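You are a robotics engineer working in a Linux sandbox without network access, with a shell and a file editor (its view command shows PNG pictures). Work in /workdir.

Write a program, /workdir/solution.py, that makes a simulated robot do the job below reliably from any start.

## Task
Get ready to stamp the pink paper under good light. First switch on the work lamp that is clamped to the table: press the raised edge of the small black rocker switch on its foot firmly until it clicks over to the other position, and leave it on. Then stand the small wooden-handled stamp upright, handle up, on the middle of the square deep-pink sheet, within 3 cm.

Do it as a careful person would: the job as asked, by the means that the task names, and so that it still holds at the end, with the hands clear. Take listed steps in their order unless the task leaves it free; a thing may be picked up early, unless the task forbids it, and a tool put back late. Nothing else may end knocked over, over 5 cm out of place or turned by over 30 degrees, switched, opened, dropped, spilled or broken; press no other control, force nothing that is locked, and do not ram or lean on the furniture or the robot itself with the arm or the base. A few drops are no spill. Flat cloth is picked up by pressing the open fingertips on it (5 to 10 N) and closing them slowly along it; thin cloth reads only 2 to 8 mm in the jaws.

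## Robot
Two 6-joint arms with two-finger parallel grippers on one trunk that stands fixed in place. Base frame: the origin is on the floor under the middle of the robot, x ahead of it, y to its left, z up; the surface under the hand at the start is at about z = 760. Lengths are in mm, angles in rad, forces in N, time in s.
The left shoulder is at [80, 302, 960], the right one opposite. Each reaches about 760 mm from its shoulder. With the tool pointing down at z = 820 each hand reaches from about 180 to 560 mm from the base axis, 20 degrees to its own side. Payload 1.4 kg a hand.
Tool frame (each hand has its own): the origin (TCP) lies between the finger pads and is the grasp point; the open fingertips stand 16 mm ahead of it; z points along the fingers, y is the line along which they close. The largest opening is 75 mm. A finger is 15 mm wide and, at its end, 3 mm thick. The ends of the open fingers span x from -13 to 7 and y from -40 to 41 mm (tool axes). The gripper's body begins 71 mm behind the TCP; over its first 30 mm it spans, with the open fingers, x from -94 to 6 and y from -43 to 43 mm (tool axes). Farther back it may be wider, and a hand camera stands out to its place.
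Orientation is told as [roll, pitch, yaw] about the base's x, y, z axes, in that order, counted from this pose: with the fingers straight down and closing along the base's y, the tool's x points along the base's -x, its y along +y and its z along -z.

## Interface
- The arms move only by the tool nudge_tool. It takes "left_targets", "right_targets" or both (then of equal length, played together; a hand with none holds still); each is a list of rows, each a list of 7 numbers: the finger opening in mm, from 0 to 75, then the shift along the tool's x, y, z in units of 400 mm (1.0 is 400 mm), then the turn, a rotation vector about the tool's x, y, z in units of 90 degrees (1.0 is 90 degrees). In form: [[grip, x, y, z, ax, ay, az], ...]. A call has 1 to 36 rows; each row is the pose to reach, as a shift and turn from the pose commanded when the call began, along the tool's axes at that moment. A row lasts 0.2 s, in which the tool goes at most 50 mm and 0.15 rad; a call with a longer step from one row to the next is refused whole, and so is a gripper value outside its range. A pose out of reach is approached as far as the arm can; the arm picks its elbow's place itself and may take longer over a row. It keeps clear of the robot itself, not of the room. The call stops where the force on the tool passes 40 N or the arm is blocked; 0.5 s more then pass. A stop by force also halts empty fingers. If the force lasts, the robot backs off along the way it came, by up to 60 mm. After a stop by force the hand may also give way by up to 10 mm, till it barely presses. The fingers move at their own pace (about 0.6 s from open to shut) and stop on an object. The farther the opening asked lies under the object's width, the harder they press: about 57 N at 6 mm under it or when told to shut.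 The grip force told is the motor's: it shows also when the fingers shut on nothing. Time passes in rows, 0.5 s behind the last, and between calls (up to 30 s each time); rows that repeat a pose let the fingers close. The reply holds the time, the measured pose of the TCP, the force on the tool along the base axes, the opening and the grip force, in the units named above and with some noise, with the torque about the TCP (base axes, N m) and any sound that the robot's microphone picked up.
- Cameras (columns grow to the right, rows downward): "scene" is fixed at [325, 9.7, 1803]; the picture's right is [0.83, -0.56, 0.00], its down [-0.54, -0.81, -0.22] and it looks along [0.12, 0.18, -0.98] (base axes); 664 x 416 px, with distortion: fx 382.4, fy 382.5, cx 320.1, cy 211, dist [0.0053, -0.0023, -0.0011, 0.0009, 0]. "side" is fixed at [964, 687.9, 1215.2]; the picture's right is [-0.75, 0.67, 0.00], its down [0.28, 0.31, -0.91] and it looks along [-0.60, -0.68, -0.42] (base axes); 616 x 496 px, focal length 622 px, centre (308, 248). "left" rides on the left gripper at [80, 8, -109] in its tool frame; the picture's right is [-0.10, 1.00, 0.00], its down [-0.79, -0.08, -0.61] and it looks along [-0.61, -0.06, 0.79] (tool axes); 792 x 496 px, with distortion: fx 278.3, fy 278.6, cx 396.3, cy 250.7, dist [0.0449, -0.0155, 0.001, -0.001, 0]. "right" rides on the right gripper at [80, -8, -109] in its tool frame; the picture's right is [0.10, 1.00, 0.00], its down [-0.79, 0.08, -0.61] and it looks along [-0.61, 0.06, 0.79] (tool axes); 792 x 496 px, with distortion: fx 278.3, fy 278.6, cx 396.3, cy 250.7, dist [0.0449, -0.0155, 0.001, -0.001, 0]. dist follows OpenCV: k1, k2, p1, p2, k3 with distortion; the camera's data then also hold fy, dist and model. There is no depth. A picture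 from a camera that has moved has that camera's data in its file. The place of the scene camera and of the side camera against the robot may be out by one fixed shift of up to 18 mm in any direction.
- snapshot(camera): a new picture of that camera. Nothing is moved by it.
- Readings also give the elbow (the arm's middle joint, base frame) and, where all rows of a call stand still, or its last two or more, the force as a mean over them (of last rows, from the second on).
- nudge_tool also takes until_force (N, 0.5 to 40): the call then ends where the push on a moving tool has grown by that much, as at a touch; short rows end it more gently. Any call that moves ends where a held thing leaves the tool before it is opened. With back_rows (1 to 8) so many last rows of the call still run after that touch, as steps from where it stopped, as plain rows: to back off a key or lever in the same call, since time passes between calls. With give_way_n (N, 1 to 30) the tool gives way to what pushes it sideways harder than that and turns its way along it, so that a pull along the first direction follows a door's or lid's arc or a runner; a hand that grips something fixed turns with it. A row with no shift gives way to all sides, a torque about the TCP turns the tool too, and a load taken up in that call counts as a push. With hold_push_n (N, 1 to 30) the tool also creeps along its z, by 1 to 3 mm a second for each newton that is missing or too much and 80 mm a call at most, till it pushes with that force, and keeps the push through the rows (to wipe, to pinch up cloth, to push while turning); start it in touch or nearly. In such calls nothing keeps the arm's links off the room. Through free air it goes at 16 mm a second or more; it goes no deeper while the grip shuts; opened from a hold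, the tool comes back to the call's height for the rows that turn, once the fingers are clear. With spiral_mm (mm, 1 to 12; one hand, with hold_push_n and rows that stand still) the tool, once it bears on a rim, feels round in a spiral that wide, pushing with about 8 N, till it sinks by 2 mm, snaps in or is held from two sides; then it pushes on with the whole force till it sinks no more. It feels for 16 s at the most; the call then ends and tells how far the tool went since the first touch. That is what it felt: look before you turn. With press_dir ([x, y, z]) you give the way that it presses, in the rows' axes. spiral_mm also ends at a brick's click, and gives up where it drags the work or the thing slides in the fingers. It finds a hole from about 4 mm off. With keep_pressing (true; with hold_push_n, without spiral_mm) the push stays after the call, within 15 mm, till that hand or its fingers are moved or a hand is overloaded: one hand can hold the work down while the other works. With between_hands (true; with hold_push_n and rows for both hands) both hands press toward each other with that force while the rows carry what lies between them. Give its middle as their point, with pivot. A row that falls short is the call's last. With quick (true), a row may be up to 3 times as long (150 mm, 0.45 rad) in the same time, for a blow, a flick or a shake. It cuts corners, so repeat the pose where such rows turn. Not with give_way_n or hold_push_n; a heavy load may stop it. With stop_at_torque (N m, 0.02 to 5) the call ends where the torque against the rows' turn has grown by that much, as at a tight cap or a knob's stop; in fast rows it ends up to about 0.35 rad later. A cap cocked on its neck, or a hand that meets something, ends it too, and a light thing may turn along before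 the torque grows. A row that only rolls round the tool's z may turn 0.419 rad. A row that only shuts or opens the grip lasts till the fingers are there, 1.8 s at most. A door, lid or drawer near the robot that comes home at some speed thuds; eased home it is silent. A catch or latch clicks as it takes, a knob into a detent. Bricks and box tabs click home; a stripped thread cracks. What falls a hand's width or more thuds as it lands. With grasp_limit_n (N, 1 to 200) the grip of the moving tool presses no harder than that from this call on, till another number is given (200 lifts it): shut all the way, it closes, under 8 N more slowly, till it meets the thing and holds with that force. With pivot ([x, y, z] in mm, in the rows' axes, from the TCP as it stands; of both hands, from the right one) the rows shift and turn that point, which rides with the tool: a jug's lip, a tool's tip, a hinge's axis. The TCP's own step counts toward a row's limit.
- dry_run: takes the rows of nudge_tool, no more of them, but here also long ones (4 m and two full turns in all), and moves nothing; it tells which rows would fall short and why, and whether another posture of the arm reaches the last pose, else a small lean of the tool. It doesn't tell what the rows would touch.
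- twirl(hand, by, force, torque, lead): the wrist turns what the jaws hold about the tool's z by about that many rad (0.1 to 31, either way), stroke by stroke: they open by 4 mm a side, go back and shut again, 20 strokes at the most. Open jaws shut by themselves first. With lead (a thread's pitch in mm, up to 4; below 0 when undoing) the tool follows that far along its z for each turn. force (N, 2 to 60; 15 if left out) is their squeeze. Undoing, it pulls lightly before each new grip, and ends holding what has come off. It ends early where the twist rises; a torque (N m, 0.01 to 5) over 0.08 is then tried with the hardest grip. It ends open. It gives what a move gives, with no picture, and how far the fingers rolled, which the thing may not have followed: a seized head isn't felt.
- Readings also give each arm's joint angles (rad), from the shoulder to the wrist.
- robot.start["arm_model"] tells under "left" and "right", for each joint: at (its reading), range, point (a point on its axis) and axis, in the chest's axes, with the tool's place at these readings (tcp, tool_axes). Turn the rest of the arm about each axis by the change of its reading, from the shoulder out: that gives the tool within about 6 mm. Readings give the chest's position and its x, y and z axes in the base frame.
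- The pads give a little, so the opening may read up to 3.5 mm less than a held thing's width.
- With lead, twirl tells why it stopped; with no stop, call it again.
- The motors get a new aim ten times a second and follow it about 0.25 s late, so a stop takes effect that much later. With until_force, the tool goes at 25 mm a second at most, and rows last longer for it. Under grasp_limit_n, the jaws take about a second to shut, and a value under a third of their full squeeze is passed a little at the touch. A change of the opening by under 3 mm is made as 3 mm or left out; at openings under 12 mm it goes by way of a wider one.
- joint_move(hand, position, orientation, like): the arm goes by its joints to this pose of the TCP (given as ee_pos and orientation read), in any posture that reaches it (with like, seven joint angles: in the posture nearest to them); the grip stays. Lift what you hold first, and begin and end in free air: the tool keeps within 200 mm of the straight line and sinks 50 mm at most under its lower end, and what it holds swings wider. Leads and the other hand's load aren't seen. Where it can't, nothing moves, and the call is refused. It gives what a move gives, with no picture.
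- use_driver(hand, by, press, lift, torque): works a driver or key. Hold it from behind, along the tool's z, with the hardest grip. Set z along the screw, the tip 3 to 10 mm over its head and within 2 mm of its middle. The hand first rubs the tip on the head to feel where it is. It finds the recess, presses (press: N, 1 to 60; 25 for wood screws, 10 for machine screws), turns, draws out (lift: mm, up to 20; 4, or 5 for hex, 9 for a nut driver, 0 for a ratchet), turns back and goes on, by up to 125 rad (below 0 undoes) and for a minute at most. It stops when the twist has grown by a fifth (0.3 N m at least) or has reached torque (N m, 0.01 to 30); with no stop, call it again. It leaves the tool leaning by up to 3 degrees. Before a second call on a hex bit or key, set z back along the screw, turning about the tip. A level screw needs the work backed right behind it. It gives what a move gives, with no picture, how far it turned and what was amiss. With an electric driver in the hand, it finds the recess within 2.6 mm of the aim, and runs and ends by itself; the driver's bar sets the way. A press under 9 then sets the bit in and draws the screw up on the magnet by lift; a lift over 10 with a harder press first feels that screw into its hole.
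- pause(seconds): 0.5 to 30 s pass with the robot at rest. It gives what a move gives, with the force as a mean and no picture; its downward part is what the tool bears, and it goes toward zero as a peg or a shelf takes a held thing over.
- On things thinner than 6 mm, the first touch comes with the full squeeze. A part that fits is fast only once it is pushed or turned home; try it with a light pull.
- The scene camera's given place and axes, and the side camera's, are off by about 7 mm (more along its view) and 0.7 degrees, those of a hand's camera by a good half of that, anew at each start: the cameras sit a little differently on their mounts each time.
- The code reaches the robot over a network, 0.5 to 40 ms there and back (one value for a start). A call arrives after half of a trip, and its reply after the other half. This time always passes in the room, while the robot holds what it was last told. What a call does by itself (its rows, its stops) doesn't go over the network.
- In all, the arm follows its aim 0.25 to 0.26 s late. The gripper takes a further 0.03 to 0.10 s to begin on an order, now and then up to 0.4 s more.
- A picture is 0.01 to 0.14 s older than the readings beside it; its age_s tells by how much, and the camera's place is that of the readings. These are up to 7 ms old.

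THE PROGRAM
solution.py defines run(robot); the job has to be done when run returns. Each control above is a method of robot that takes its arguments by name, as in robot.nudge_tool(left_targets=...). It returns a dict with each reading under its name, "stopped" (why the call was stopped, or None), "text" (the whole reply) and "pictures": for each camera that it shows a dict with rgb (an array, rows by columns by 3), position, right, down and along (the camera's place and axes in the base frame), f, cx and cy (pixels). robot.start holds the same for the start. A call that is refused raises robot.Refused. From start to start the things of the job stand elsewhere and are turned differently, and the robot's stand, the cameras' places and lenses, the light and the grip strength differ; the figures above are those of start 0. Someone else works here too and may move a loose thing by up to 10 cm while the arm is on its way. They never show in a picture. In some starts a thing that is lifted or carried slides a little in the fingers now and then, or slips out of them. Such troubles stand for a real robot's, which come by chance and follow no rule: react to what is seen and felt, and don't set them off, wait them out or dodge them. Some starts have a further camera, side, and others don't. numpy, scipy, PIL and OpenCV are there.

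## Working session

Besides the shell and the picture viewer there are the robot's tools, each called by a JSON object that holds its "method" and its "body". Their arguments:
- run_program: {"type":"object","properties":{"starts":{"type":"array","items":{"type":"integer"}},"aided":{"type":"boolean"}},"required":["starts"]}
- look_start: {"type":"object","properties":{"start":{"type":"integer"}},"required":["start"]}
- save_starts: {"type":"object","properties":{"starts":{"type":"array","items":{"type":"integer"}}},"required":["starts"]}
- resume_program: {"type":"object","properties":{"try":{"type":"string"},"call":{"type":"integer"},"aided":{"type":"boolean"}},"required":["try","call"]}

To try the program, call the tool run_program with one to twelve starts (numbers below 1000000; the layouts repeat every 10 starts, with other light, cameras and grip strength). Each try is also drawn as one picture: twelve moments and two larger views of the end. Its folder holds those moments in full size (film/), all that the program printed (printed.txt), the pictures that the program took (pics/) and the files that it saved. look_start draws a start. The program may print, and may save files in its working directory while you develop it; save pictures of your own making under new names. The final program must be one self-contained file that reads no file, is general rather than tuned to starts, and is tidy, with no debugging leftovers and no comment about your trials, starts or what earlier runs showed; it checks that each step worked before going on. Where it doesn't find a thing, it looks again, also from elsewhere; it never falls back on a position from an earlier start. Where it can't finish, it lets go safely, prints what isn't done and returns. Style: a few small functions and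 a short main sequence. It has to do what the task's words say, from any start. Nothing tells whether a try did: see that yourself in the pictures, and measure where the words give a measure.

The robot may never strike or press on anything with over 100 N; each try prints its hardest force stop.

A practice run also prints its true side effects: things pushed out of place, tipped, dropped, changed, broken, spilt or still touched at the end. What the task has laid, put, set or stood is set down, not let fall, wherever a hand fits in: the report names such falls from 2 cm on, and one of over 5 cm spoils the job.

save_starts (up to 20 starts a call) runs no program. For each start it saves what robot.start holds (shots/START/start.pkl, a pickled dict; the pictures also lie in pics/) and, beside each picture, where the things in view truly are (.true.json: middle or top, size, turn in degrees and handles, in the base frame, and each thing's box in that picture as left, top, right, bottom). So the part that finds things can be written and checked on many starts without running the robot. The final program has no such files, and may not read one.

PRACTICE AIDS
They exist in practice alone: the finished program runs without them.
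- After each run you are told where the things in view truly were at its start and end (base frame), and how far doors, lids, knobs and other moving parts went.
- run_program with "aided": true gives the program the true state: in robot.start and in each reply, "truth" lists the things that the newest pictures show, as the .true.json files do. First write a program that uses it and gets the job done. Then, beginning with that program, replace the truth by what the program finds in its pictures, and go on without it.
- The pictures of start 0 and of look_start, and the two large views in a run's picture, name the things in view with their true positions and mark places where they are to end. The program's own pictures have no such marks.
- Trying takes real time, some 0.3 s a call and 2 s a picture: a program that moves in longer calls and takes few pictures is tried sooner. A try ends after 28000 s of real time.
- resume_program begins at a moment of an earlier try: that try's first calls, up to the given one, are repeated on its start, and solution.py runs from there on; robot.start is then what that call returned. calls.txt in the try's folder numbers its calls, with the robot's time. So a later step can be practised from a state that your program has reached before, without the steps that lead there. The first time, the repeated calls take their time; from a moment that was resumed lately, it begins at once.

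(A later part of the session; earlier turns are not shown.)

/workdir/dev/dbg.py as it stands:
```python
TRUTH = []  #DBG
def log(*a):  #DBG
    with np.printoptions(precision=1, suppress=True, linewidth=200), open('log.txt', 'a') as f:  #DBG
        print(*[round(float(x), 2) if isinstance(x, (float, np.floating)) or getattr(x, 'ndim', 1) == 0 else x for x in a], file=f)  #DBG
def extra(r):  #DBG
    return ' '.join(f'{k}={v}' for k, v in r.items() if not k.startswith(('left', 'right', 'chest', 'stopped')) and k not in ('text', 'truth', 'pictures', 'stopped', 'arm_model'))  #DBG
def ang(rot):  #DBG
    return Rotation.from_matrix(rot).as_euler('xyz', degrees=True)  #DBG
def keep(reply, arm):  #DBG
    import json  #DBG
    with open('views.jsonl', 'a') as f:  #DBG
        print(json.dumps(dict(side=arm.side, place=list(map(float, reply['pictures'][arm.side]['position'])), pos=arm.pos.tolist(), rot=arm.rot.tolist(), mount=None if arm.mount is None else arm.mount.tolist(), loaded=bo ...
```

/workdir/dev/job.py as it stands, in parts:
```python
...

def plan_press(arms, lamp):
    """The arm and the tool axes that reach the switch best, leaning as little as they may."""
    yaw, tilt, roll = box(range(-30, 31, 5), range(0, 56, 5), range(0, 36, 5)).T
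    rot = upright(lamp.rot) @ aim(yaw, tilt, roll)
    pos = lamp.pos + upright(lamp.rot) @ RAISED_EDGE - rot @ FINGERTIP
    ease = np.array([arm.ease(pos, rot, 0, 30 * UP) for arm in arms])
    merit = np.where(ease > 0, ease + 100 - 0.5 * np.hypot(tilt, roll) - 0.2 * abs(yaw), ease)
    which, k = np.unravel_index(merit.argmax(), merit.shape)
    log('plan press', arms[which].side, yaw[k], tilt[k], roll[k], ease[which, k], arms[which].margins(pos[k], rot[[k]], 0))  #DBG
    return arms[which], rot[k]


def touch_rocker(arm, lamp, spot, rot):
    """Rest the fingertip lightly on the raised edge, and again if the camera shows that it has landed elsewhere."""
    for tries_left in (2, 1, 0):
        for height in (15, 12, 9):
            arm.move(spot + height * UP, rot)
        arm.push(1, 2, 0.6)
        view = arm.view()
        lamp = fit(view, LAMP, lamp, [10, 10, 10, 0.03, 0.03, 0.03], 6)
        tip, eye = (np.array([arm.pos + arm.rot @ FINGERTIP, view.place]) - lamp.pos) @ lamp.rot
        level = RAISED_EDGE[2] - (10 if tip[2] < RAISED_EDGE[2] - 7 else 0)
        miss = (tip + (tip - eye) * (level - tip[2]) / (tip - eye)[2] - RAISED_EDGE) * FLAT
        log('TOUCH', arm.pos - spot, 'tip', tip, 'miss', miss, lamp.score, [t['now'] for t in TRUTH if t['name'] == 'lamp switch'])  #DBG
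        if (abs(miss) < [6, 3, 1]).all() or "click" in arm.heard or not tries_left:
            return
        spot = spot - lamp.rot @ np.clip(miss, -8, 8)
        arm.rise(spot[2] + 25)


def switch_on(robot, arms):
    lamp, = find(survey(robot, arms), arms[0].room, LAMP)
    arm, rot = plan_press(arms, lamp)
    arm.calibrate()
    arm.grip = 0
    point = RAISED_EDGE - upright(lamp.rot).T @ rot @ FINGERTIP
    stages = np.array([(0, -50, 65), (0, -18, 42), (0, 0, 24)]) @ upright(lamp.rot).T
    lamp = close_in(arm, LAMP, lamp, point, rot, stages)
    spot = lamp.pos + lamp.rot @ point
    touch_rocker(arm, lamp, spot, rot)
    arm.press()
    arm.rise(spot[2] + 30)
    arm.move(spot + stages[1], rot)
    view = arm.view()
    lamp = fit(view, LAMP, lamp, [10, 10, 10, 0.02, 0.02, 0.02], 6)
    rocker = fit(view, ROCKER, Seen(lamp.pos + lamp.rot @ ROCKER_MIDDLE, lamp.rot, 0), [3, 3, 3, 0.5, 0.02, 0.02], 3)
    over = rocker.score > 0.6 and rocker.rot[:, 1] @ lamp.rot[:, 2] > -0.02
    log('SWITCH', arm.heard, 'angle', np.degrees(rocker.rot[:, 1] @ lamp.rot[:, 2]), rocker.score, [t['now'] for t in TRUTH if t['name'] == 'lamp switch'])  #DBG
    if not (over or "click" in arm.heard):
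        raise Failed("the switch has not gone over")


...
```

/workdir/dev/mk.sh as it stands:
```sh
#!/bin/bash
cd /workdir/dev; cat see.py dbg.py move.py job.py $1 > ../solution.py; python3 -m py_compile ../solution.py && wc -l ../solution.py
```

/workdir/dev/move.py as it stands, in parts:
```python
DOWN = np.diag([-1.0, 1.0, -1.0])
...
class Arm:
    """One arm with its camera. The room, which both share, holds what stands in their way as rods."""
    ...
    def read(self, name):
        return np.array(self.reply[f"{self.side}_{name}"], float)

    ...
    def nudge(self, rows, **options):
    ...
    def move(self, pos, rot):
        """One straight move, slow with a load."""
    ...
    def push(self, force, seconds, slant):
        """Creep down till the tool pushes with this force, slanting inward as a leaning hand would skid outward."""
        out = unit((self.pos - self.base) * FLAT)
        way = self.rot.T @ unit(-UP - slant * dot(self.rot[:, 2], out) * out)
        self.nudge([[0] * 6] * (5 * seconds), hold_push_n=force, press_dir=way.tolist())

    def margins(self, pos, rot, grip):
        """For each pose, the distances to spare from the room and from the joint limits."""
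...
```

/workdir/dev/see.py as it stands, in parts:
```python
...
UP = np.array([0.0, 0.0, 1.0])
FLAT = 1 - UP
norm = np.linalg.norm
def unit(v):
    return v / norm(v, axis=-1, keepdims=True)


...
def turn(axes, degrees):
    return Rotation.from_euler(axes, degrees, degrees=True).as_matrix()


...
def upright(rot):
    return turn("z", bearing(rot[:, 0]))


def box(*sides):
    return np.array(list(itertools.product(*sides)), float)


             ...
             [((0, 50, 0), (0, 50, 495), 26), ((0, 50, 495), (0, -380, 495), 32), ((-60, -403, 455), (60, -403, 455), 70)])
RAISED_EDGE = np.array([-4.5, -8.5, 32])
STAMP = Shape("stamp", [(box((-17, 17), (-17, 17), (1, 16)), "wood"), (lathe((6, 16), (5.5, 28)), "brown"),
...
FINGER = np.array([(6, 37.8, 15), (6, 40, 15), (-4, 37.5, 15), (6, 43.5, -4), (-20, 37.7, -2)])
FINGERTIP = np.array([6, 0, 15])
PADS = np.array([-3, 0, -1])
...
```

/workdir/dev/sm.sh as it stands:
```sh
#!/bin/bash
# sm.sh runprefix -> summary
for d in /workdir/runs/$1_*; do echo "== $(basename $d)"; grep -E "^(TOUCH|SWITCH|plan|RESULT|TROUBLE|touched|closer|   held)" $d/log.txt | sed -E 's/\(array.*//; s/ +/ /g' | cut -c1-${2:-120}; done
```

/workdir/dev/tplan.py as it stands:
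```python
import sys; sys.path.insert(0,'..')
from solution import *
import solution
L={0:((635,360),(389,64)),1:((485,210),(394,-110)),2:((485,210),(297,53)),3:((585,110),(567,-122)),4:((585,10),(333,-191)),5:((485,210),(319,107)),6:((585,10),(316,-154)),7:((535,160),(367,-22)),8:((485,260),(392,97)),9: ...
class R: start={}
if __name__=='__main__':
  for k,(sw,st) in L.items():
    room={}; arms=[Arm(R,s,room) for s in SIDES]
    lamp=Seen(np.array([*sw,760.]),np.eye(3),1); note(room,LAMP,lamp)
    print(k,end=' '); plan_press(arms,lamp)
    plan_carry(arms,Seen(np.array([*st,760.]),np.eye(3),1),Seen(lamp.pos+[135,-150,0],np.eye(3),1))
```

```bash
cd /workdir/dev; cp job.py job_v3.py; cp move.py move_v3.py; cp see.py see_v3.py
python3 - <<'EOF'
import re
s=open('see.py').read()
s=s.replace("RAISED_EDGE = np.array([-4.5, -8.5, 32])","RAISED_EDGE = np.array([0, -8.5, 32])").replace("FINGERTIP = np.array([6, 0, 15])","FINGERTIP = np.array([1, 0, 15])")
open('see.py','w').write(s)
j=open('job.py').read()
old=j[j.index('def plan_press'):j.index('def touch_rocker')]
new='''def plan_press(arms, lamp):
    """The arm and its axes for the switch: leaning little, with the fingertip's long side across the raised edge."""
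    yaw, tilt, roll = box(range(-70, 71, 10), range(0, 46, 3), range(0, 31, 3)).T
    rot = upright(lamp.rot) @ turn("zxy", np.c_[yaw, roll, -tilt]) @ DOWN
    pos = lamp.pos + upright(lamp.rot) @ RAISED_EDGE - rot @ FINGERTIP
    ease = np.array([arm.ease(pos, rot, 0, 30 * UP) for arm in arms])
    merit = np.where(ease > 0, ease + 100 - 2 * np.hypot(tilt, roll) + 0.1 * abs(yaw), ease)
    which, k = np.unravel_index(merit.argmax(), merit.shape)
    log('plan press', arms[which].side, yaw[k], tilt[k], roll[k], ease[which, k], arms[which].margins(pos[k], rot[[k]], 0))  #DBG
    return arms[which], rot[k]


'''
j=j.replace(old,new)
j=j.replace("[(0, -50, 65), (0, -18, 42), (0, 0, 24)]","[(-40, -25, 65), (-14, -8, 42), (0, 0, 24)]")
j=j.replace("arm.push(1, 2, 0.6)","arm.push(1, 2, 0.3)")
open('job.py','w').write(j)
EOF
cat > e2.py <<'EOF'


def stand_stamp(robot, arms):
    pass
EOF
./mk.sh e2.py; rm -f log.txt; python3 tplan.py >/dev/null; grep press log.txt; rm log.txt
```

```text
667 ../solution.py
plan press left -70.0 24.0 0.0 65.0 (array([16.2]), array([45.2]))
plan press left -40.0 0.0 3.0 59.43 (array([12.2]), array([47.7]))
plan press left -40.0 0.0 3.0 59.43 (array([12.2]), array([47.7]))
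plan press left -70.0 27.0 0.0 65.0 (array([17.1]), array([45.4]))
plan press right -70.0 24.0 9.0 65.0 (array([20.7]), array([40.7]))
plan press left -40.0 0.0 3.0 59.43 (array([12.2]), array([47.7]))
plan press right -70.0 24.0 9.0 65.0 (array([20.7]), array([40.7]))
plan press left -60.0 12.0 3.0 64.69 (array([16.2]), array([40.9]))
plan press left -40.0 0.0 3.0 59.43 (array([12.2]), array([59.6]))
plan press left -40.0 0.0 3.0 59.43 (array([12.2]), array([59.6]))
```

{"method": "run_program", "body": {"starts": [14,0,3,1], "aided": true}}

```text
start 14: the program ran to its end; ended at 153 s after 88 calls; force stops 0; side effects: none; picture: runs/015_start14/film.png
truly, at the start (base frame, mm): lamp switch middle [585.0, 10.0, 785.0], turned to -12.0 degrees (shut -12.0, open 12.0); star stamp middle [333.0, -191.0, 791.0], turned 153.0 degrees; pink sheet middle [720.0, -140.0, 760.0], its own corners [[640.0, -73.0, 760.0], [653.0, -220.0, 760.0], [800.0, -207.0, 760.0], [787.0, -60.0, 760.0]], 100% lying open; lamp arm middle [585.0, -128.0, 1253.0], turned to 0.0 degrees (shut 0.0, open 60.0); left table drawer middle [420.0, -260.0, 660.0], slid to -0.0 (shut 0.0, open 320.0); pink woven strip middle [575.0, -335.0, 760.0], its own corners [[554.0, -256.0, 760.0], [571.0, -417.0, 760.0], [596.0, -414.0, 760.0], [579.0, -253.0, 760.0]], 100% lying open; lamp head middle [584.0, -393.0, 1208.0], turned to 0.0 degrees (shut 0.0, open 45.0); orange woven strip middle [605.0, -332.0, 761.0], its own corners [[584.0, -250.0, 761.0], [601.0, -416.0, 761.0], [626.0, -413.0, 761.0], [609.0, -248.0, 761.0]], 100% lying open
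truly, at the end (base frame, mm): lamp switch middle [585.0, 10.0, 785.0], turned to -11.8 degrees (shut -12.0, open 12.0); star stamp middle [333.0, -191.0, 791.0], turned 153.0 degrees; pink sheet middle [720.0, -140.0, 760.0], its own corners [[640.0, -73.0, 760.0], [653.0, -220.0, 760.0], [800.0, -207.0, 760.0], [787.0, -60.0, 760.0]], 100% lying open; green paper offcut middle [535.0, -475.0, 761.0], its own corners [[515.0, -446.0, 761.0], [544.0, -509.0, 762.0], [555.0, -504.0, 762.0], [526.0, -441.0, 761.0]], 100% lying open; left table drawer middle [420.0, -260.0, 660.0], slid to -0.0 (shut 0.0, open 320.0); pink woven strip middle [575.0, -335.0, 760.0], its own corners [[554.0, -256.0, 760.0], [571.0, -417.0, 760.0], [596.0, -414.0, 760.0], [579.0, -253.0, 760.0]], 100% lying open; pink paper offcut middle [585.0, -465.0, 761.0], its own corners [[591.0, -437.0, 761.0], [563.0, -484.0, 761.0], [580.0, -494.0, 761.0], [607.0, -446.0, 761.0]], 100% lying open; orange woven strip middle [605.0, -332.0, 761.0], its own corners [[584.0, -250.0, 761.0], [601.0, -416.0, 761.0], [626.0, -413.0, 761.0], [609.0, -248.0, 761.0]], 100% lying open; woven paper mat middle [620.0, -330.0, 761.0], its own corners [[528.0, -264.0, 760.0], [543.0, -414.0, 760.0], [712.0, -396.0, 760.0], [697.0, -247.0, 760.0]], 100% lying open; purple woven strip middle [635.0, -329.0, 761.0], its own corners [[614.0, -249.0, 760.0], [631.0, -410.0, 760.0], [656.0, -408.0, 760.0], [639.0, -247.0, 760.0]], 100% lying open; purple paper offcut middle [645.0, -488.0, 761.0], its own corners [[621.0, -489.0, 761.0], [663.0, -504.0, 762.0], [669.0, -488.0, 762.0], [627.0, -472.0, 761.0]], 100% lying open; white woven strip middle [665.0, -325.0, 761.0], its own corners [[644.0, -244.0, 761.0], [661.0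, -409.0, 761.0], [686.0, -407.0, 760.0], [668.0, -242.0, 760.0]], 100% lying open; lamp head middle [584.0, -393.0, 1208.0], turned to 0.0 degrees (shut 0.0, open 45.0); middle table drawer middle [420.0, -750.0, 660.0], slid to 0.0 (shut 0.0, open 320.0)
truly, parts that move: lamp switch turns from -12 (shut) to 12 (open) degrees: -12 at the start, -12 to -2.4 on the way, -11.8 at the end; lamp arm turns from 0 (shut) to 60 (open) degrees: 0 at the start, 0 to 0 on the way, 0 at the end; left table drawer slides from 0 (shut) to 320 (open) mm: -0 at the start, -0 to -0 on the way, -0 at the end; lamp head turns from 0 (shut) to 45 (open) degrees: 0 at the start, 0 to 0 on the way, 0 at the end; middle table drawer slides from 0 (shut) to 320 (open) mm: 0 at the start, 0 to 0 on the way, 0 at the end
switch_on: the switch has not gone over
switch_on: the switch has not gone over
switch_on: the switch has not gone over
switch_on: the switch has not gone over
Not done: the lamp is not switched on, and the stamp is not moved.

start 0: the program ran to its end; ended at 108 s after 61 calls; force stops 0; side effects: none; picture: runs/015_start0/film.png
truly, at the start (base frame, mm): lamp switch middle [635.0, 361.0, 785.0], turned to -12.0 degrees (shut -12.0, open 12.0); star stamp middle [389.0, 64.0, 791.0], turned 9.0 degrees; pink sheet middle [770.0, 210.0, 760.0], its own corners [[690.0, 277.0, 760.0], [703.0, 130.0, 760.0], [850.0, 143.0, 760.0], [837.0, 290.0, 760.0]], 100% lying open; green paper offcut middle [585.0, -125.0, 761.0], its own corners [[565.0, -96.0, 761.0], [595.0, -159.0, 762.0], [605.0, -154.0, 762.0], [576.0, -91.0, 761.0]], 100% lying open; folded white sheet middle [664.0, -412.0, 762.0], its own corners [[717.0, -299.0, 760.0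], [757.0, -502.0, 760.0], [756.0, -504.0, 761.0], [713.0, -298.0, 761.0]], 52% lying open; pink paper offcut middle [635.0, -115.0, 761.0], its own corners [[641.0, -87.0, 761.0], [613.0, -134.0, 761.0], [630.0, -144.0, 761.0], [657.0, -96.0, 761.0]], 100% lying open; purple paper offcut middle [695.0, -138.0, 761.0], its own corners [[671.0, -139.0, 761.0], [713.0, -154.0, 762.0], [719.0, -137.0, 762.0], [677.0, -122.0, 761.0]], 100% lying open; lamp arm middle [635.0, 222.0, 1253.0], turned to 0.0 degrees (shut 0.0, open 60.0); pink woven strip middle [625.0, 15.0, 760.0], its own corners [[604.0, 95.0, 760.0], [621.0, -67.0, 760.0], [646.0, -64.0, 760.0], [629.0, 97.0, 760.0]], 100% lying open; artificial rose posy middle [806.0, -210.0, 781.0], turned -90.0 degrees; orange woven strip middle [655.0, 18.0, 761.0], its own corners [[634.0, 100.0, 761.0], [651.0, -65.0, 761.0], [676.0, -63.0, 761.0], [659.0, 102.0, 761.0]], 100% lying open; woven paper mat middle [670.0, 20.0, 761.0], its own corners [[578.0, 86.0, 760.0], [593.0, -63.0, 760.0], [762.0, -46.0, 760.0], [747.0, 104.0, 760.0]], 100% lying open; red mechanical pencil middle [704.0, -587.0, 764.0], turned 114.0 degrees
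truly, at the end (base frame, mm): lamp switch middle [635.0, 359.0, 785.0], turned to 12.0 degrees (shut -12.0, open 12.0); star stamp middle [389.0, 64.0, 791.0], turned 9.0 degrees; pink sheet middle [770.0, 210.0, 760.0], its own corners [[690.0, 277.0, 760.0], [703.0, 130.0, 760.0], [850.0, 143.0, 760.0], [837.0, 290.0, 760.0]], 100% lying open; middle table drawer middle [470.0, -400.0, 660.0], slid to 0.0 (shut 0.0, open 320.0); folded white sheet middle [664.0, -412.0, 762.0], its own corners [[717.0, -299.0, 760.0], [757.0, -502.0, 760.0], [756.0, -504.0, 761.0], [713.0, -298.0, 761.0]], 52% lying open; green paper offcut middle [585.0, -125.0, 761.0], its own corners [[565.0, -96.0, 761.0], [595.0, -159.0, 762.0], [605.0, -154.0, 762.0], [576.0, -91.0, 761.0]], 100% lying open
truly, parts that move: lamp switch turns from -12 (shut) to 12 (open) degrees: -12 at the start, -12 to 12 on the way, 12 at the end; lamp arm turns from 0 (shut) to 60 (open) degrees: 0 at the start, 0 to 0 on the way, 0 at the end; left table drawer slides from 0 (shut) to 320 (open) mm: -0 at the start, -0 to -0 on the way, -0 at the end; lamp head turns from 0 (shut) to 45 (open) degrees: 0 at the start, 0 to 0 on the way, 0 at the end; middle table drawer slides from 0 (shut) to 320 (open) mm: 0 at the start, 0 to 0 on the way, 0 at the end
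switch_on: the switch has not gone over

start 3: the program ran to its end; ended at 216 s after 114 calls; force stops 0; side effects: none; picture: runs/015_start3/film.png
truly, at the start (base frame, mm): lamp switch middle [585.0, 110.0, 785.0], turned to -12.0 degrees (shut -12.0, open 12.0); star stamp middle [567.0, -122.0, 791.0], turned 61.0 degrees; pink sheet middle [720.0, -40.0, 760.0], its own corners [[640.0, 27.0, 760.0], [653.0, -120.0, 760.0], [800.0, -107.0, 760.0], [787.0, 40.0, 760.0]], 100% lying open; left table drawer middle [420.0, -160.0, 660.0], slid to -0.0 (shut 0.0, open 320.0); lamp arm middle [585.0, -28.0, 1253.0], turned to 0.0 degrees (shut 0.0, open 60.0); lamp head middle [584.0, -293.0, 1208.0], turned to 0.0 degrees (shut 0.0, open 45.0); pink woven strip middle [575.0, -235.0, 760.0], its own corners [[554.0, -156.0, 760.0], [571.0, -317.0, 760.0], [596.0, -314.0, 760.0], [579.0, -153.0, 760.0]], 100% lying open
truly, at the end (base frame, mm): lamp switch middle [585.0, 110.0, 785.0], turned to -11.8 degrees (shut -12.0, open 12.0); star stamp middle [567.0, -122.0, 791.0], turned 61.0 degrees; pink sheet middle [720.0, -40.0, 760.0], its own corners [[640.0, 27.0, 760.0], [653.0, -120.0, 760.0], [800.0, -107.0, 760.0], [787.0, 40.0, 760.0]], 100% lying open; green paper offcut middle [535.0, -375.0, 761.0], its own corners [[515.0, -346.0, 761.0], [545.0, -409.0, 762.0], [555.0, -404.0, 762.0], [526.0, -341.0, 761.0]], 100% lying open; pink paper offcut middle [585.0, -365.0, 761.0], its own corners [[591.0, -337.0, 761.0], [563.0, -384.0, 761.0], [580.0, -394.0, 761.0], [607.0, -346.0, 761.0]], 100% lying open; pink woven strip middle [575.0, -235.0, 760.0], its own corners [[554.0, -156.0, 760.0], [571.0, -317.0, 760.0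], [596.0, -314.0, 760.0], [579.0, -153.0, 760.0]], 100% lying open; middle table drawer middle [420.0, -650.0, 660.0], slid to 0.0 (shut 0.0, open 320.0); purple paper offcut middle [645.0, -388.0, 761.0], its own corners [[621.0, -389.0, 761.0], [663.0, -404.0, 762.0], [669.0, -388.0, 762.0], [627.0, -372.0, 761.0]], 100% lying open; orange woven strip middle [605.0, -232.0, 761.0], its own corners [[584.0, -150.0, 761.0], [601.0, -316.0, 761.0], [626.0, -313.0, 761.0], [609.0, -148.0, 761.0]], 100% lying open; woven paper mat middle [620.0, -230.0, 761.0], its own corners [[528.0, -164.0, 760.0], [543.0, -314.0, 760.0], [712.0, -296.0, 760.0], [697.0, -147.0, 760.0]], 100% lying open; purple woven strip middle [635.0, -229.0, 761.0], its own corners [[614.0, -149.0, 760.0], [631.0, -310.0, 760.0], [656.0, -308.0, 760.0], [639.0, -147.0, 760.0]], 100% lying open; lamp head middle [584.0, -293.0, 1208.0], turned to 0.0 degrees (shut 0.0, open 45.0); white woven strip middle [665.0, -225.0, 761.0], its own corners [[644.0, -144.0, 761.0], [661.0, -309.0, 761.0], [686.0, -307.0, 760.0], [668.0, -142.0, 760.0]], 100% lying open; folded white sheet middle [614.0, -662.0, 762.0], its own corners [[667.0, -549.0, 760.0], [707.0, -753.0, 760.0], [706.0, -754.0, 761.0], [663.0, -548.0, 761.0]], 52% lying open
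truly, parts that move: lamp switch turns from -12 (shut) to 12 (open) degrees: -12 at the start, -12 to -6.7 on the way, -11.8 at the end; left table drawer slides from 0 (shut) to 320 (open) mm: -0 at the start, -0 to -0 on the way, -0 at the end; lamp arm turns from 0 (shut) to 60 (open) degrees: 0 at the start, 0 to 0 on the way, 0 at the end; lamp head turns from 0 (shut) to 45 (open) degrees: 0 at the start, 0 to 0 on the way, 0 at the end; middle table drawer slides from 0 (shut) to 320 (open) mm: 0 at the start, 0 to 0 on the way, 0 at the end
switch_on: the switch has not gone over
switch_on: the switch has not gone over
switch_on: the switch has not gone over
switch_on: the switch has not gone over
Not done: the lamp is not switched on, and the stamp is not moved.

start 1: the program ran to its end; ended at 44 s after 25 calls; force stops 0; side effects: none; picture: runs/015_start1/film.png
truly, at the start (base frame, mm): lamp switch middle [485.0, 211.0, 785.0], turned to -12.0 degrees (shut -12.0, open 12.0); star stamp middle [394.0, -110.0, 791.0], turned -32.0 degrees; pink sheet middle [620.0, 60.0, 760.0], its own corners [[540.0, 127.0, 760.0], [553.0, -20.0, 760.0], [700.0, -7.0, 760.0], [687.0, 140.0, 760.0]], 100% lying open; green paper offcut middle [435.0, -275.0, 761.0], its own corners [[415.0, -246.0, 761.0], [445.0, -309.0, 762.0], [455.0, -304.0, 762.0], [426.0, -241.0, 761.0]], 100% lying open; pink paper offcut middle [485.0, -265.0, 761.0], its own corners [[491.0, -237.0, 761.0], [463.0, -284.0, 761.0], [480.0, -294.0, 761.0], [507.0, -246.0, 761.0]], 100% lying open; purple paper offcut middle [545.0, -288.0, 761.0], its own corners [[521.0, -289.0, 761.0], [563.0, -304.0, 762.0], [569.0, -287.0, 762.0], [527.0, -272.0, 761.0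]], 100% lying open; pink woven strip middle [475.0, -135.0, 760.0], its own corners [[454.0, -55.0, 760.0], [471.0, -217.0, 760.0], [496.0, -214.0, 760.0], [479.0, -53.0, 760.0]], 100% lying open; orange woven strip middle [505.0, -132.0, 761.0], its own corners [[484.0, -50.0, 761.0], [501.0, -215.0, 761.0], [526.0, -213.0, 761.0], [509.0, -48.0, 761.0]], 100% lying open; woven paper mat middle [520.0, -130.0, 761.0], its own corners [[428.0, -64.0, 760.0], [443.0, -213.0, 760.0], [612.0, -196.0, 760.0], [597.0, -46.0, 760.0]], 100% lying open; purple woven strip middle [535.0, -128.0, 761.0], its own corners [[514.0, -49.0, 760.0], [531.0, -210.0, 760.0], [556.0, -208.0, 760.0], [539.0, -47.0, 760.0]], 100% lying open; white woven strip middle [565.0, -125.0, 761.0], its own corners [[544.0, -44.0, 761.0], [561.0, -209.0, 761.0], [586.0, -206.0, 760.0], [568.0, -41.0, 760.0]], 100% lying open; artificial rose posy middle [656.0, -360.0, 781.0], turned -90.0 degrees; folded white sheet middle [514.0, -562.0, 762.0], its own corners [[567.0, -449.0, 760.0], [607.0, -652.0, 760.0], [606.0, -654.0, 761.0], [563.0, -448.0, 761.0]], 52% lying open; lamp head middle [484.0, -193.0, 1208.0], turned to 0.0 degrees (shut 0.0, open 45.0); lamp arm middle [485.0, 72.0, 1253.0], turned to 0.0 degrees (shut 0.0, open 60.0); eraser middle [725.0, -480.0, 766.0], turned -110.0 degrees
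truly, at the end (base frame, mm): lamp switch middle [485.0, 209.0, 785.0], turned to 12.0 degrees (shut -12.0, open 12.0); star stamp middle [394.0, -110.0, 791.0], turned -32.0 degrees; pink sheet middle [620.0, 60.0, 760.0], its own corners [[540.0, 127.0, 760.0], [553.0, -20.0, 760.0], [700.0, -7.0, 760.0], [687.0, 140.0, 760.0]], 100% lying open; green paper offcut middle [435.0, -275.0, 761.0], its own corners [[415.0, -246.0, 761.0], [445.0, -309.0, 762.0], [455.0, -304.0, 762.0], [426.0, -241.0, 761.0]], 100% lying open; pink paper offcut middle [485.0, -265.0, 761.0], its own corners [[491.0, -237.0, 761.0], [463.0, -284.0, 761.0], [480.0, -294.0, 761.0], [507.0, -246.0, 761.0]], 100% lying open; folded white sheet middle [514.0, -562.0, 762.0], its own corners [[567.0, -449.0, 760.0], [607.0, -652.0, 760.0], [606.0, -654.0, 761.0], [563.0, -448.0, 761.0]], 52% lying open; purple paper offcut middle [545.0, -288.0, 761.0], its own corners [[521.0, -289.0, 761.0], [563.0, -304.0, 762.0], [569.0, -287.0, 762.0], [527.0, -272.0, 761.0]], 100% lying open; pink woven strip middle [475.0, -135.0, 760.0], its own corners [[454.0, -55.0, 760.0], [471.0, -217.0, 760.0], [496.0, -214.0, 760.0], [479.0, -53.0, 760.0]], 100% lying open; artificial rose posy middle [656.0, -360.0, 781.0], turned -90.0 degrees; orange woven strip middle [505.0, -132.0, 761.0], its own corners [[484.0, -50.0, 761.0], [501.0, -215.0, 761.0], [526.0, -213.0, 761.0], [509.0, -48.0, 761.0]], 100% lying open; woven paper mat middle [520.0, -130.0, 761.0], its own corners [[428.0, -64.0, 760.0], [443.0, -213.0, 760.0], [612.0, -196.0, 760.0], [597.0, -46.0, 760.0]], 100% lying open; purple woven strip middle [535.0, -128.0, 761.0], its own corners [[514.0, -49.0, 760.0], [531.0, -210.0, 760.0], [556.0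, -208.0, 760.0], [539.0, -47.0, 760.0]], 100% lying open; lamp head middle [484.0, -193.0, 1208.0], turned to 0.0 degrees (shut 0.0, open 45.0); white woven strip middle [565.0, -125.0, 761.0], its own corners [[544.0, -44.0, 761.0], [561.0, -209.0, 761.0], [586.0, -206.0, 760.0], [568.0, -41.0, 760.0]], 100% lying open
truly, parts that move: lamp switch turns from -12 (shut) to 12 (open) degrees: -12 at the start, -12 to 12 on the way, 12 at the end; lamp head turns from 0 (shut) to 45 (open) degrees: 0 at the start, 0 to 0 on the way, 0 at the end; lamp arm turns from 0 (shut) to 60 (open) degrees: 0 at the start, 0 to 0 on the way, 0 at the end
```

```bash
cd /workdir; for s in 14 3; do echo == $s; awk '/^TROUBLE/{print; exit} {print}' runs/015_start$s/log.txt | grep -v "^  to" | tail -n +6 | cut -c1-130; done; dev/sm.sh 015; ls runs/015_start3/pics | grep png | head -14 | tr '\n' ' ';  ls runs/015_start14/pics | grep png | head -14 | tr '\n' ' '
```

```text
== 14
plan press right -70.0 27.0 9.0 65.0 (array([25.8]), array([42.7]))
   r  [ 358.4 -161.1  950.7] [  1. -62.  24.] F [ 1.1 -0.1  2.1] w 75.0  t=11.8
fingers right [-0.9 -2.8  1.7] 0.58
   r  [545.8 -26.3 876.1] [ 29.  -2. -66.] F [-4.4 -1.9 -1. ] w 0.0  t=16.3
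see lamp [585.    3.  749.9] [ 0.6  1.  -1.2] 0.81
   miss [ -5.9  -9.  -16. ]
   r  [562.7 -18.6 835.4] [ 28.  -1. -67.] F [-5.6 -2.9  0.8] w 0.0  t=18.4
see lamp [587.9   2.8 751.2] [ 0.7  1.  -1.3] 0.8
   miss [5.6 0.8 3. ]
   r  [584.7  -8.7 822.3] [ 29.  -1. -67.] F [-11.8  -5.    0.9] w 0.0  t=20.2
see lamp [588.5   3.4 753.1] [ 0.6  1.1 -1.1] 0.81
   miss [-1.9 -0.1  0. ]
   r  [585.8  -6.8 819.6] [ 29.  -1. -67.] F [-1.5 -1.3  1.7] w 0.0  t=22.1
   r  [581.7  -8.8 807.5] [ 28.  -1. -67.] F [-0.8  0.4  1.4] w 0.0  t=23.2
   r  [582.2  -9.1 807.6] [ 28.  -1. -66.] F [-1.8 -1.2  1.3] w 0.0  t=24.4
   r 1 [584.6  -8.  799.1] [ 29.  -1. -66.] F [0.6 0.  4.1] w 0.0  t=26.9
TOUCH [1.8 0.8 0.8] tip [ 0.8 -6.3 33.2] miss [2.  1.7 0. ] 0.72 [-11.6]
   r 4 [588.2  -6.3 796.3] [ 32.  -1. -66.] F [3.2 1.4 5.5] w 0.0  t=29.5
   r 6 [589.2  -5.3 795. ] [ 35.   0. -66.] F [2.  0.8 6.3] w 0.0  t=32.1
   r 8 [591.7  -4.8 791.3] [ 38.   1. -66.] F [2.  0.1 6.2] w 0.0  t=34.6
   r 11 [597.3  -2.  794.5] [ 47.   2. -67.] F [0.5 1.1 0.6] w 0.0 stopped in row 10 (right hand): the arm was blocked (hand on so
   r  [588.8  -6.2 808.4] [ 43.   1. -67.] F [ 0.8  0.2 -1.6] w 0.0  t=39.0 stops so far=1
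   r  [589.   -6.  828.7] [ 43.   1. -67.] F [ 0.4  0.6 -2.1] w 0.0  t=40.1 stops so far=1
   r  [573.5 -17.5 852.7] [ 30.  -1. -67.] F [-0.1  0.2 -0.5] w 0.0  t=41.6 stops so far=1
SWITCH  angle -3.86 0.82 [-11.8]
TROUBLE the switch has not gone over
== 3
plan press left -70.0 27.0 0.0 65.0 (array([17.1]), array([46.]))
   l  [358.4 159.4 954.2] [ -2. -62. -23.] F [-0.3  1.2  2.9] w 75.0  t=11.9
fingers left [ 9.6  0.8 -6.1] 0.56
   l  [531.   63.2 873.6] [ 26.  -9. -73.] F [-1.1  1.6  1.6] w 0.0  t=15.4
see lamp [588.4 104.2 767.7] [ 0.6 -4.  -1. ] 0.77
   miss [7.3 6.8 4. ]
   l  [562.9  85.4 853.2] [ 26.  -8. -73.] F [-5.1  3.9  1.3] w 0.0  t=17.4
see lamp [587.6 108.  767.7] [ 1.  -3.  -0.6] 0.8
   miss [1.6 4.6 1.5]
   l  [577.5  97.8 835.7] [ 25.  -9. -73.] F [-6.5  3.4 -0.1] w 0.0  t=19.2
see lamp [586.9 108.9 767.5] [ 0.6 -2.5 -0.9] 0.8
   miss [0.8 1.3 0.9]
   l  [579.9  96.7 830.6] [ 26.  -9. -73.] F [-2.6  1.3  0.6] w 0.0  t=21.1
   l  [579.1  98.6 824.8] [ 26.  -9. -73.] F [-1.4  0.   0.9] w 0.0  t=22.3
   l  [577.6  99.1 821.3] [ 25.  -9. -73.] F [-2.   0.4  1.9] w 0.0  t=23.4
   l 1 [577.1  99.2 810. ] [ 26.  -9. -73.] F [ 3.  -1.6  3.5] w 0.0  t=25.9
TOUCH [-1.2  0.1 -2.6] tip [-1.4 -7.6 31. ] miss [-2.   1.6  0. ] 0.74 [-10.9]
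   l 4 [576.9  99.  809.2] [ 27.  -9. -73.] F [ 2.4 -2.4  6.9] w 0.0  t=28.5
   l 6 [576.3  98.8 808.6] [ 28. -10. -73.] F [ 1.7 -2.9  8.4] w 0.0  t=31.1
   l 8 [575.8  98.9 808. ] [ 29. -10. -73.] F [-0.1 -1.8  9.4] w 0.0  t=33.6
   l 11 [575.4  98.7 807.2] [ 30. -11. -73.] F [-2.2 -0.7 13.9] w 0.0  t=36.1
   l 14 [574.1  98.5 806.4] [ 32. -11. -74.] F [-3.3 -2.6 15.8] w 0.0  t=38.6
   l 18 [573.   98.6 804.9] [ 35. -12. -74.] F [-6.1 -2.2 20.4] w 0.0  t=41.1
   l 24 [570.5  98.2 802.8] [ 41. -14. -74.] F [-12.2   0.1  27.7] w 0.0  t=43.7
   l 1 [574.9  98.4 804.9] [ 34.  -9. -74.] F [-12.7   0.2  17.1] w 0.0  t=49.2
   l  [576.   99.7 807.8] [ 31. -11. -74.] F [-5.3 -1.   8.3] w 0.0  t=50.5
   l  [560.9 112.8 807.7] [ 25.  -8. -73.] F [-4.8  2.1 -0.2] w 0.0  t=51.8
   l  [558.3 114.5 829.3] [ 24.  -7. -73.] F [-0.2 -1.1 -1.6] w 0.0  t=53.2
   l  [558.7 114.1 844.6] [ 25.  -7. -73.] F [ 0.8  0.6 -2.7] w 0.0  t=54.3
   l  [569.1  93.6 870.7] [ 27. -11. -72.] F [-4.7  4.3 -0.3] w 0.0  t=55.4
SWITCH  angle -7.13 0.8 [-11.8]
TROUBLE the switch has not gone over
== 015_start0
plan press left -70.0 21.0 0.0 61.96 
TOUCH [-0.9 -0.3 -2.9] tip [-2. -7.7 30.4] miss [-2.9 1.9 0. ] 0.76 [-11.0]
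SWITCH angle -9.35 0.77 [-11.8]
TROUBLE the switch has not gone over
plan press left -70.0 21.0 0.0 61.98 
TOUCH [-0.9 0.2 -3.3] tip [-1.8 -6.5 30. ] miss [-2.9 3.4 0. ] 0.76 [-10.6]
TOUCH [-0.5 -1.4 -2.4] tip [ 1.1 -9.8 30.2] miss [ 0.1 -0.1 0. ] 0.77 [-10.1]
SWITCH click angle 6.75 0.73 [12.0]
== 015_start1
plan press left -40.0 0.0 3.0 59.43 
TOUCH [ 1.5 -0.3 -2.7] tip [ 1.5 -9.7 29.7] miss [ 0.4 -0.3 0. ] 0.73 [-11.4]
SWITCH click angle 12.36 0.71 [12.0]
== 015_start14
plan press right -70.0 27.0 9.0 65.0 
TOUCH [1.8 0.8 0.8] tip [ 0.8 -6.3 33.2] miss [2. 1.7 0. ] 0.72 [-11.6]
SWITCH angle -3.86 0.82 [-11.8]
TROUBLE the switch has not gone over
plan press right -70.0 27.0 9.0 65.0 
TOUCH [1.6 0.6 0.1] tip [ 0.1 -6.7 33.5] miss [1.6 1.2 0. ] 0.72 [-11.4]
SWITCH angle -4.78 0.81 [-11.7]
TROUBLE the switch has not gone over
plan press right -70.0 27.0 9.0 65.0 
TOUCH [ 2.8 1.5 -0. ] tip [ 1.2 -5.6 33.3] miss [2.4 2.3 0. ] 0.72 [-11.7]
SWITCH angle -4.81 0.81 [-11.9]
TROUBLE the switch has not gone over
plan press right -70.0 27.0 9.0 65.0 
TOUCH [3.3 1.4 0.5] tip [ 2. -6.2 33.2] miss [3.2 1.8 0. ] 0.72 [-11.7]
SWITCH angle -4.22 0.81 [-11.8]
TROUBLE the switch has not gone over
== 015_start3
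plan press left -70.0 27.0 0.0 65.0 
TOUCH [-1.2 0.1 -2.6] tip [-1.4 -7.6 31. ] miss [-2. 1.6 0. ] 0.74 [-10.9]
SWITCH angle -7.13 0.8 [-11.8]
TROUBLE the switch has not gone over
plan press left -70.0 24.0 0.0 59.0 
TOUCH [-1. -0. -2.6] tip [-1.5 -8.1 31.2] miss [-2. 1. 0.] 0.73 [-10.9]
SWITCH angle -7.65 0.83 [-11.8]
TROUBLE the switch has not gone over
plan press left -70.0 24.0 0.0 59.02 
TOUCH [-1.1 0. -3. ] tip [-1.1 -7.8 31. ] miss [-1.7 1.5 0. ] 0.72 [-10.7]
SWITCH angle -5.64 0.78 [-11.9]
TROUBLE the switch has not gone over
plan press left -70.0 24.0 0.0 59.04 
TOUCH [ 0.1 -0.8 -2.9] tip [ 0.6 -7.8 30.6] miss [-0.3 1.8 0. ] 0.72 [-10.9]
SWITCH angle -7.55 0.82 [-11.8]
TROUBLE the switch has not gone over
000_left.png 000_right.png 000_scene.png 000_side.png 004_scene.png 006_left.png 009_left.png 011_left.png 013_left.png 019_left.png 039_left.png 042_scene.png 045_left.png 047_left.png 000_left.png 000_right.png 000_scene.png 000_side.png 004_scene.png 007_right.png 009_right.png 012_right.png 014_right.png 020_right.png 031_right.png 034_scene.png 037_right.png 039_right.png 
```

```bash
cd /workdir; for r in 009_start4 011_start6 011_start7 009_start0 014_start10 014_start13 015_start0 015_start1 014_start11 014_start19 014_start22 011_start8; do echo == $r $(grep -m1 "plan press" runs/$r/log.txt | cut -c1-40); awk '/^SWITCH/{print; if (/click/) exit} /^TOUCH/{print} /^   [lr] [0-9]+ \[/{print}' runs/$r/log.txt | sed -E 's/ +/ /g; s/ w 0.[0-9]//; s/t=.*//' | cut -c1-100 | head -24; done
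```

```text
== 009_start4 plan press right -5.0 30.0 20.0 64.63 (a
 r 1 [585.7 -3.2 800.5] [ 20. -31. -5.] F [-1.2 -0.9 2.6] 
TOUCH [2.2 1. 2.2] tip [-3.9 -5. 34.6] miss [4.5 4.6 0. ] 0.53 [-11.7]
 r 1 [585.9 -5. 800.5] [ 21. -31. -6.] F [-1. 0. 4.] 
TOUCH [4.8 2.6 0.1] tip [-4.8 -5.7 35.2] miss [5. 4.3 0. ] 0.52 [-11.7]
 r 1 [585.1 -7.5 801.4] [ 21. -31. -5.] F [-0.5 -0.8 3.5] 
TOUCH [4.4 1.7 1. ] tip [-5.7 -8.1 36.2] miss [6.1 2.6 0. ] 0.52 [-11.7]
 r 1 [584.6 -8.1 802.4] [ 21. -31. -6.] F [-6.1 -3. 1.6] 
 r 4 [587.4 -6.5 798.8] [ 24. -35. -7.] F [3.3 1.7 4.2] 
 r 6 [588.4 -5.8 796.8] [ 26. -37. -8.] F [2.1 1.3 6.6] 
 r 9 [591. -4.9 793.3] [ 29. -40. -10.] F [1.5 1. 6.8] 
 r 13 [597.7 -4.5 791. ] [ 35. -45. -15.] F [0.5 0.7 0.1] stopped in row 10 (right hand): the arm wa
SWITCH click angle 10.82 0.78 [12.0]
== 011_start6 plan press right 0.0 25.0 25.0 65.0 (arr
 r 1 [580.1 0.9 802.7] [ 26. -25. -0.] F [6.2 2.3 4.1] 
TOUCH [-2.4 -1. -1.8] tip [-6.2 -9.8 27.3] miss [-9.7 -5.6 0. ] 0.48 [12.0]
 r 1 [580.1 0.5 802.2] [ 26. -26. -1.] F [ 0.7 -1. 5.9] 
SWITCH click angle 11.03 0.83 [12.0]
== 011_start7 plan press left 0.0 20.0 15.0 64.7 (arra
 l 1 [530.9 140.9 807.4] [ 14. -21. -0.] F [ 3.6 -2.2 3.4] 
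TOUCH [-0.5 -1.3 -2.7] tip [ -5. -10.4 30. ] miss [-2.9 -2.3 0. ] 0.6 [-0.5]
 l 4 [530.5 140.9 804.8] [ 15. -21. -0.] F [ 7. -4.2 7.1] 
 l 1 [530.4 141.1 804.9] [ 15. -21. -0.] F [ 4.7 -2.8 5.4] 
SWITCH click angle 6.45 0.81 [12.0]
== 009_start0 plan press left 0.0 30.0 15.0 65.0 (arra
 l 1 [635. 351. 809.2] [ 15. -31. -1.] F [ 3.3 -0.7 5. ] 
TOUCH [3.7 0. 1.4] tip [-0.7 -5.6 34.3] miss [5.6 3. 0. ] 0.58 [-10.6]
 l 4 [635.1 349.4 806. ] [ 15. -32. -1.] F [ 6.2 -1.6 7. ] 
 l 1 [635. 349.5 806.2] [ 15. -32. -1.] F [-1.5 -0.1 4.8] 
SWITCH click angle 8.47 0.74 [12.0]
== 014_start10 plan press left 0.0 30.0 15.0 64.83 (arr
 l 1 [630.2 348.8 806.3] [ 15. -31. -1.] F [ 4.4 -0.7 4.8] 
TOUCH [ 1. -0.3 -0.4] tip [-5. -6.3 30.2] miss [-3.5 1.7 0. ] 0.5 [12.0]
 l 1 [630. 348.8 806.2] [ 15. -32. -1.] F [ 4.6 -0.5 5.1] 
SWITCH click angle 7.58 0.72 [12.0]
== 014_start13 plan press left -15.0 35.0 15.0 65.0 (ar
 l 1 [572.4 94.2 807.2] [ 15. -35. -15.] F [-2.9 0.7 3.1] 
TOUCH [-3.3 0.4 -6. ] tip [-13.6 -7.5 29.4] miss [-13.9 1.6 0. ] 0.45 [12.0]
 l 1 [572.3 94.4 807. ] [ 15. -36. -15.] F [ 1.1 -2.4 5.5] 
SWITCH click angle 11.43 0.76 [12.0]
== 015_start0 plan press left -70.0 21.0 0.0 61.96 (ar
 l 1 [629.4 352.3 807.9] [ 20. -8. -72.] F [3.1 0.7 3.2] 
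TOUCH [-0.9 -0.3 -2.9] tip [-2. -7.7 30.4] miss [-2.9 1.9 0. ] 0.76 [-11.0]
 l 4 [629.2 352.1 807.4] [ 21. -8. -72.] F [4.1 0. 6.7] 
 l 6 [629.1 352.1 806.8] [ 22. -8. -72.] F [2.6 0.3 8.5] 
 l 8 [628.8 351.8 806.3] [ 23. -8. -72.] F [ 1.2 -0.8 10. ] 
 l 11 [628.3 351.8 805.7] [ 24. -8. -72.] F [-0.7 -1.5 11.9] 
 l 14 [628.4 351.9 804.8] [ 26. -8. -72.] F [-2.3 -1.4 15.9] 
 l 18 [631.1 353.4 803.5] [ 29. -8. -72.] F [-4.3 -2.4 17.3] 
 l 24 [643.2 355. 795.2] [ 36. -8. -73.] F [-5.4 -2.6 19.5] 
 l 1 [646.2 356.3 797.6] [ 29. -7. -73.] F [-9.7 -0.9 13.1] 
SWITCH angle -9.35 0.77 [-11.8]
 l 1 [629.6 353. 807.6] [ 20. -7. -72.] F [5.1 0.7 4.2] 
TOUCH [-0.9 0.2 -3.3] tip [-1.8 -6.5 30. ] miss [-2.9 3.4 0. ] 0.76 [-10.6]
 l 1 [632.7 347.9 808.3] [ 20. -7. -72.] F [ 6.4 -0.5 3.9] 
TOUCH [-0.5 -1.4 -2.4] tip [ 1.1 -9.8 30.2] miss [ 0.1 -0.1 0. ] 0.77 [-10.1]
 l 4 [632.4 348.1 807.8] [ 21. -7. -72.] F [ 4.8 -0.3 6.2] 
 l 6 [632.1 348.3 807.3] [ 22. -7. -72.] F [2.6 0.1 7.8] 
 l 8 [631.6 348.6 806.6] [ 23. -7. -72.] F [ 1.3 -0.7 9.5] 
 l 11 [630.9 347.2 804.6] [ 24. -6. -72.] F [-0.3 -1.4 12.3] 
 l 1 [631.7 347.3 805.7] [ 22. -6. -72.] F [-10. -1. 5.2] 
SWITCH click angle 6.75 0.73 [12.0]
== 015_start1 plan press left -40.0 0.0 3.0 59.43 (arr
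 l 1 [483.1 203.4 804.9] [ 2. 2. -41.] F [ 2.5 -1.3 2.6] 
TOUCH [ 1.5 -0.3 -2.7] tip [ 1.5 -9.7 29.7] miss [ 0.4 -0.3 0. ] 0.73 [-11.4]
 l 4 [483. 203.4 804.2] [ 2. 2. -41.] F [ 1.8 -0.3 6.2] 
 l 6 [483.2 201.7 801. ] [ 2. 1. -41.] F [ 1.9 -1.9 8.3] 
 l 1 [483.1 201.6 801.3] [ 2. 1. -41.] F [-1.4 -0.6 5.1] 
SWITCH click angle 12.36 0.71 [12.0]
== 014_start11 plan press left 0.0 10.0 20.0 65.0 (arra
 l 1 [482.3 197.9 803.6] [ 20. -11. 0.] F [ 1.4 -0.4 2.8] 
TOUCH [ 1.4 -0.2 -0.6] tip [-3.6 -8.9 33. ] miss [ 1.8 -0.1 0. ] 0.74 [-11.1]
 l 4 [482.9 196.4 799.1] [ 19. -11. 0.] F [ 2.8 -1.8 7.2] 
 l 1 [483. 196.6 799.1] [ 19. -11. 0.] F [ 0. -0.9 4.7] 
SWITCH click angle 8.15 0.84 [12.0]
== 014_start19 plan press left -10.0 0.0 15.0 64.56 (ar
 l 1 [484.3 249.5 807.6] [ 15. 0. -10.] F [-0.4 -0.3 4.3] 
TOUCH [ 1. -0.2 -0.5] tip [-3.8 -7.3 32.3] miss [0.9 1.2 0. ] 0.73 [-11.1]
 l 4 [484.2 249.6 807.3] [ 15. 0. -10.] F [-0.9 -0.3 6.4] 
 l 6 [484.9 249. 803.4] [ 15. -0. -10.] F [-0.7 -0.9 7.5] 
 l 1 [485. 249. 803.6] [ 15. -0. -10.] F [-1.8 1.1 4.2] 
SWITCH click angle 2.56 0.79 [12.0]
== 014_start22 plan press left 0.0 10.0 20.0 65.0 (arra
 l 1 [487.7 192. 806.7] [ 19. -11. -0.] F [ 3.4 -1.5 2.5] 
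TOUCH [ 3.5 -1. -1.2] tip [-0.4 -9.6 32.5] miss [ 4.5 -1.1 0. ] 0.75 [-11.0]
 l 4 [487.6 191. 801.8] [ 19. -11. 0.] F [ 2.1 -2.7 5.6] 
 l 1 [487.6 191. 802. ] [ 19. -11. 0.] F [-0.5 -0.3 4.7] 
SWITCH click angle 6.67 0.84 [12.0]
== 011_start8 plan press left -10.0 0.0 15.0 64.56 (ar
 l 1 [486.7 245.2 805.2] [ 15. -0. -11.] F [-1.1 -0.9 1.1] 
TOUCH [ 1.9 0.5 -3.3] tip [-2. -8.6 30.7] miss [ 1.8 -0.1 0. ] 0.76 [-12.0]
 l 4 [487.6 244.9 803.9] [ 15. -0. -11.] F [ 2. -1.7 5.5] 
 l 6 [487.3 243.4 799.5] [ 14. -1. -11.] F [-0.1 -1.1 6.3] 
 l 1 [487.3 243.6 800.3] [ 14. -1. -11.] F [-0.9 -1.4 5.2] 
SWITCH click angle 1.15 0.81 [12.0]
```

```bash
cd /workdir; sed -n 15,24p runs/015_start14/calls.txt | cut -c1-150; cat > dev/e2.py <<'EOF'


def run(robot):
    room = {}
    arm = Arm(robot, "right", room)
    arm.grip = 0
    rot = arm.rot
    tip = lambda: arm.pos + arm.rot @ FINGERTIP
    start, spot = tip(), arm.pos
    out = unit((arm.pos - arm.base) * FLAT)
    for slant in (0.9, 1.3, 0.6):
        print("slant", slant, (tip() - start).round(1))
        t0 = tip()
        with suppress(Failed):
            for k in range(14):
                step = arm.rot.T @ (-UP - slant * out) * 3 / 400
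                # rows are in the commanded axes, which stay as planned
                step = rot.T @ (-UP - slant * out) * 3 / 400
                arm.nudge([[*step, 0, 0, 0]] * 3)
                d = tip() - t0
                f = arm.read("wrist_force")
                print(k, "rad %.1f lat %.1f z %.1f" % (d @ out, d @ np.cross(UP, out), d[2]), "Fr %.1f Fz %.1f" % (f @ out, f[2]), "defl %.1f" % np.degrees(norm(Rotation.from_matrix(arm.rot @ rot.T).as_rotvec())), arm.heard)
                if d[2] < -9 or f[2] > 20: break
        arm.nudge([[*(-(k + 1) * step * s), 0, 0, 0] for s in np.linspace(0, 1, 8)[1:]] )
        for h in (25, 25, 15, 12, 9):
            arm.move(spot + h * UP - 2 * out, rot)
        arm.push(1, 2, 0.3)
EOF
dev/mk.sh e2.py
```

```text
15 26.9 s nudge_tool
16 26.9 s snapshot
17 29.5 s nudge_tool
18 32.1 s nudge_tool
19 34.6 s nudge_tool
20 37.6 s nudge_tool
21 39.0 s nudge_tool
22 40.1 s nudge_tool
23 41.6 s nudge_tool
24 41.6 s snapshot
690 ../solution.py
```

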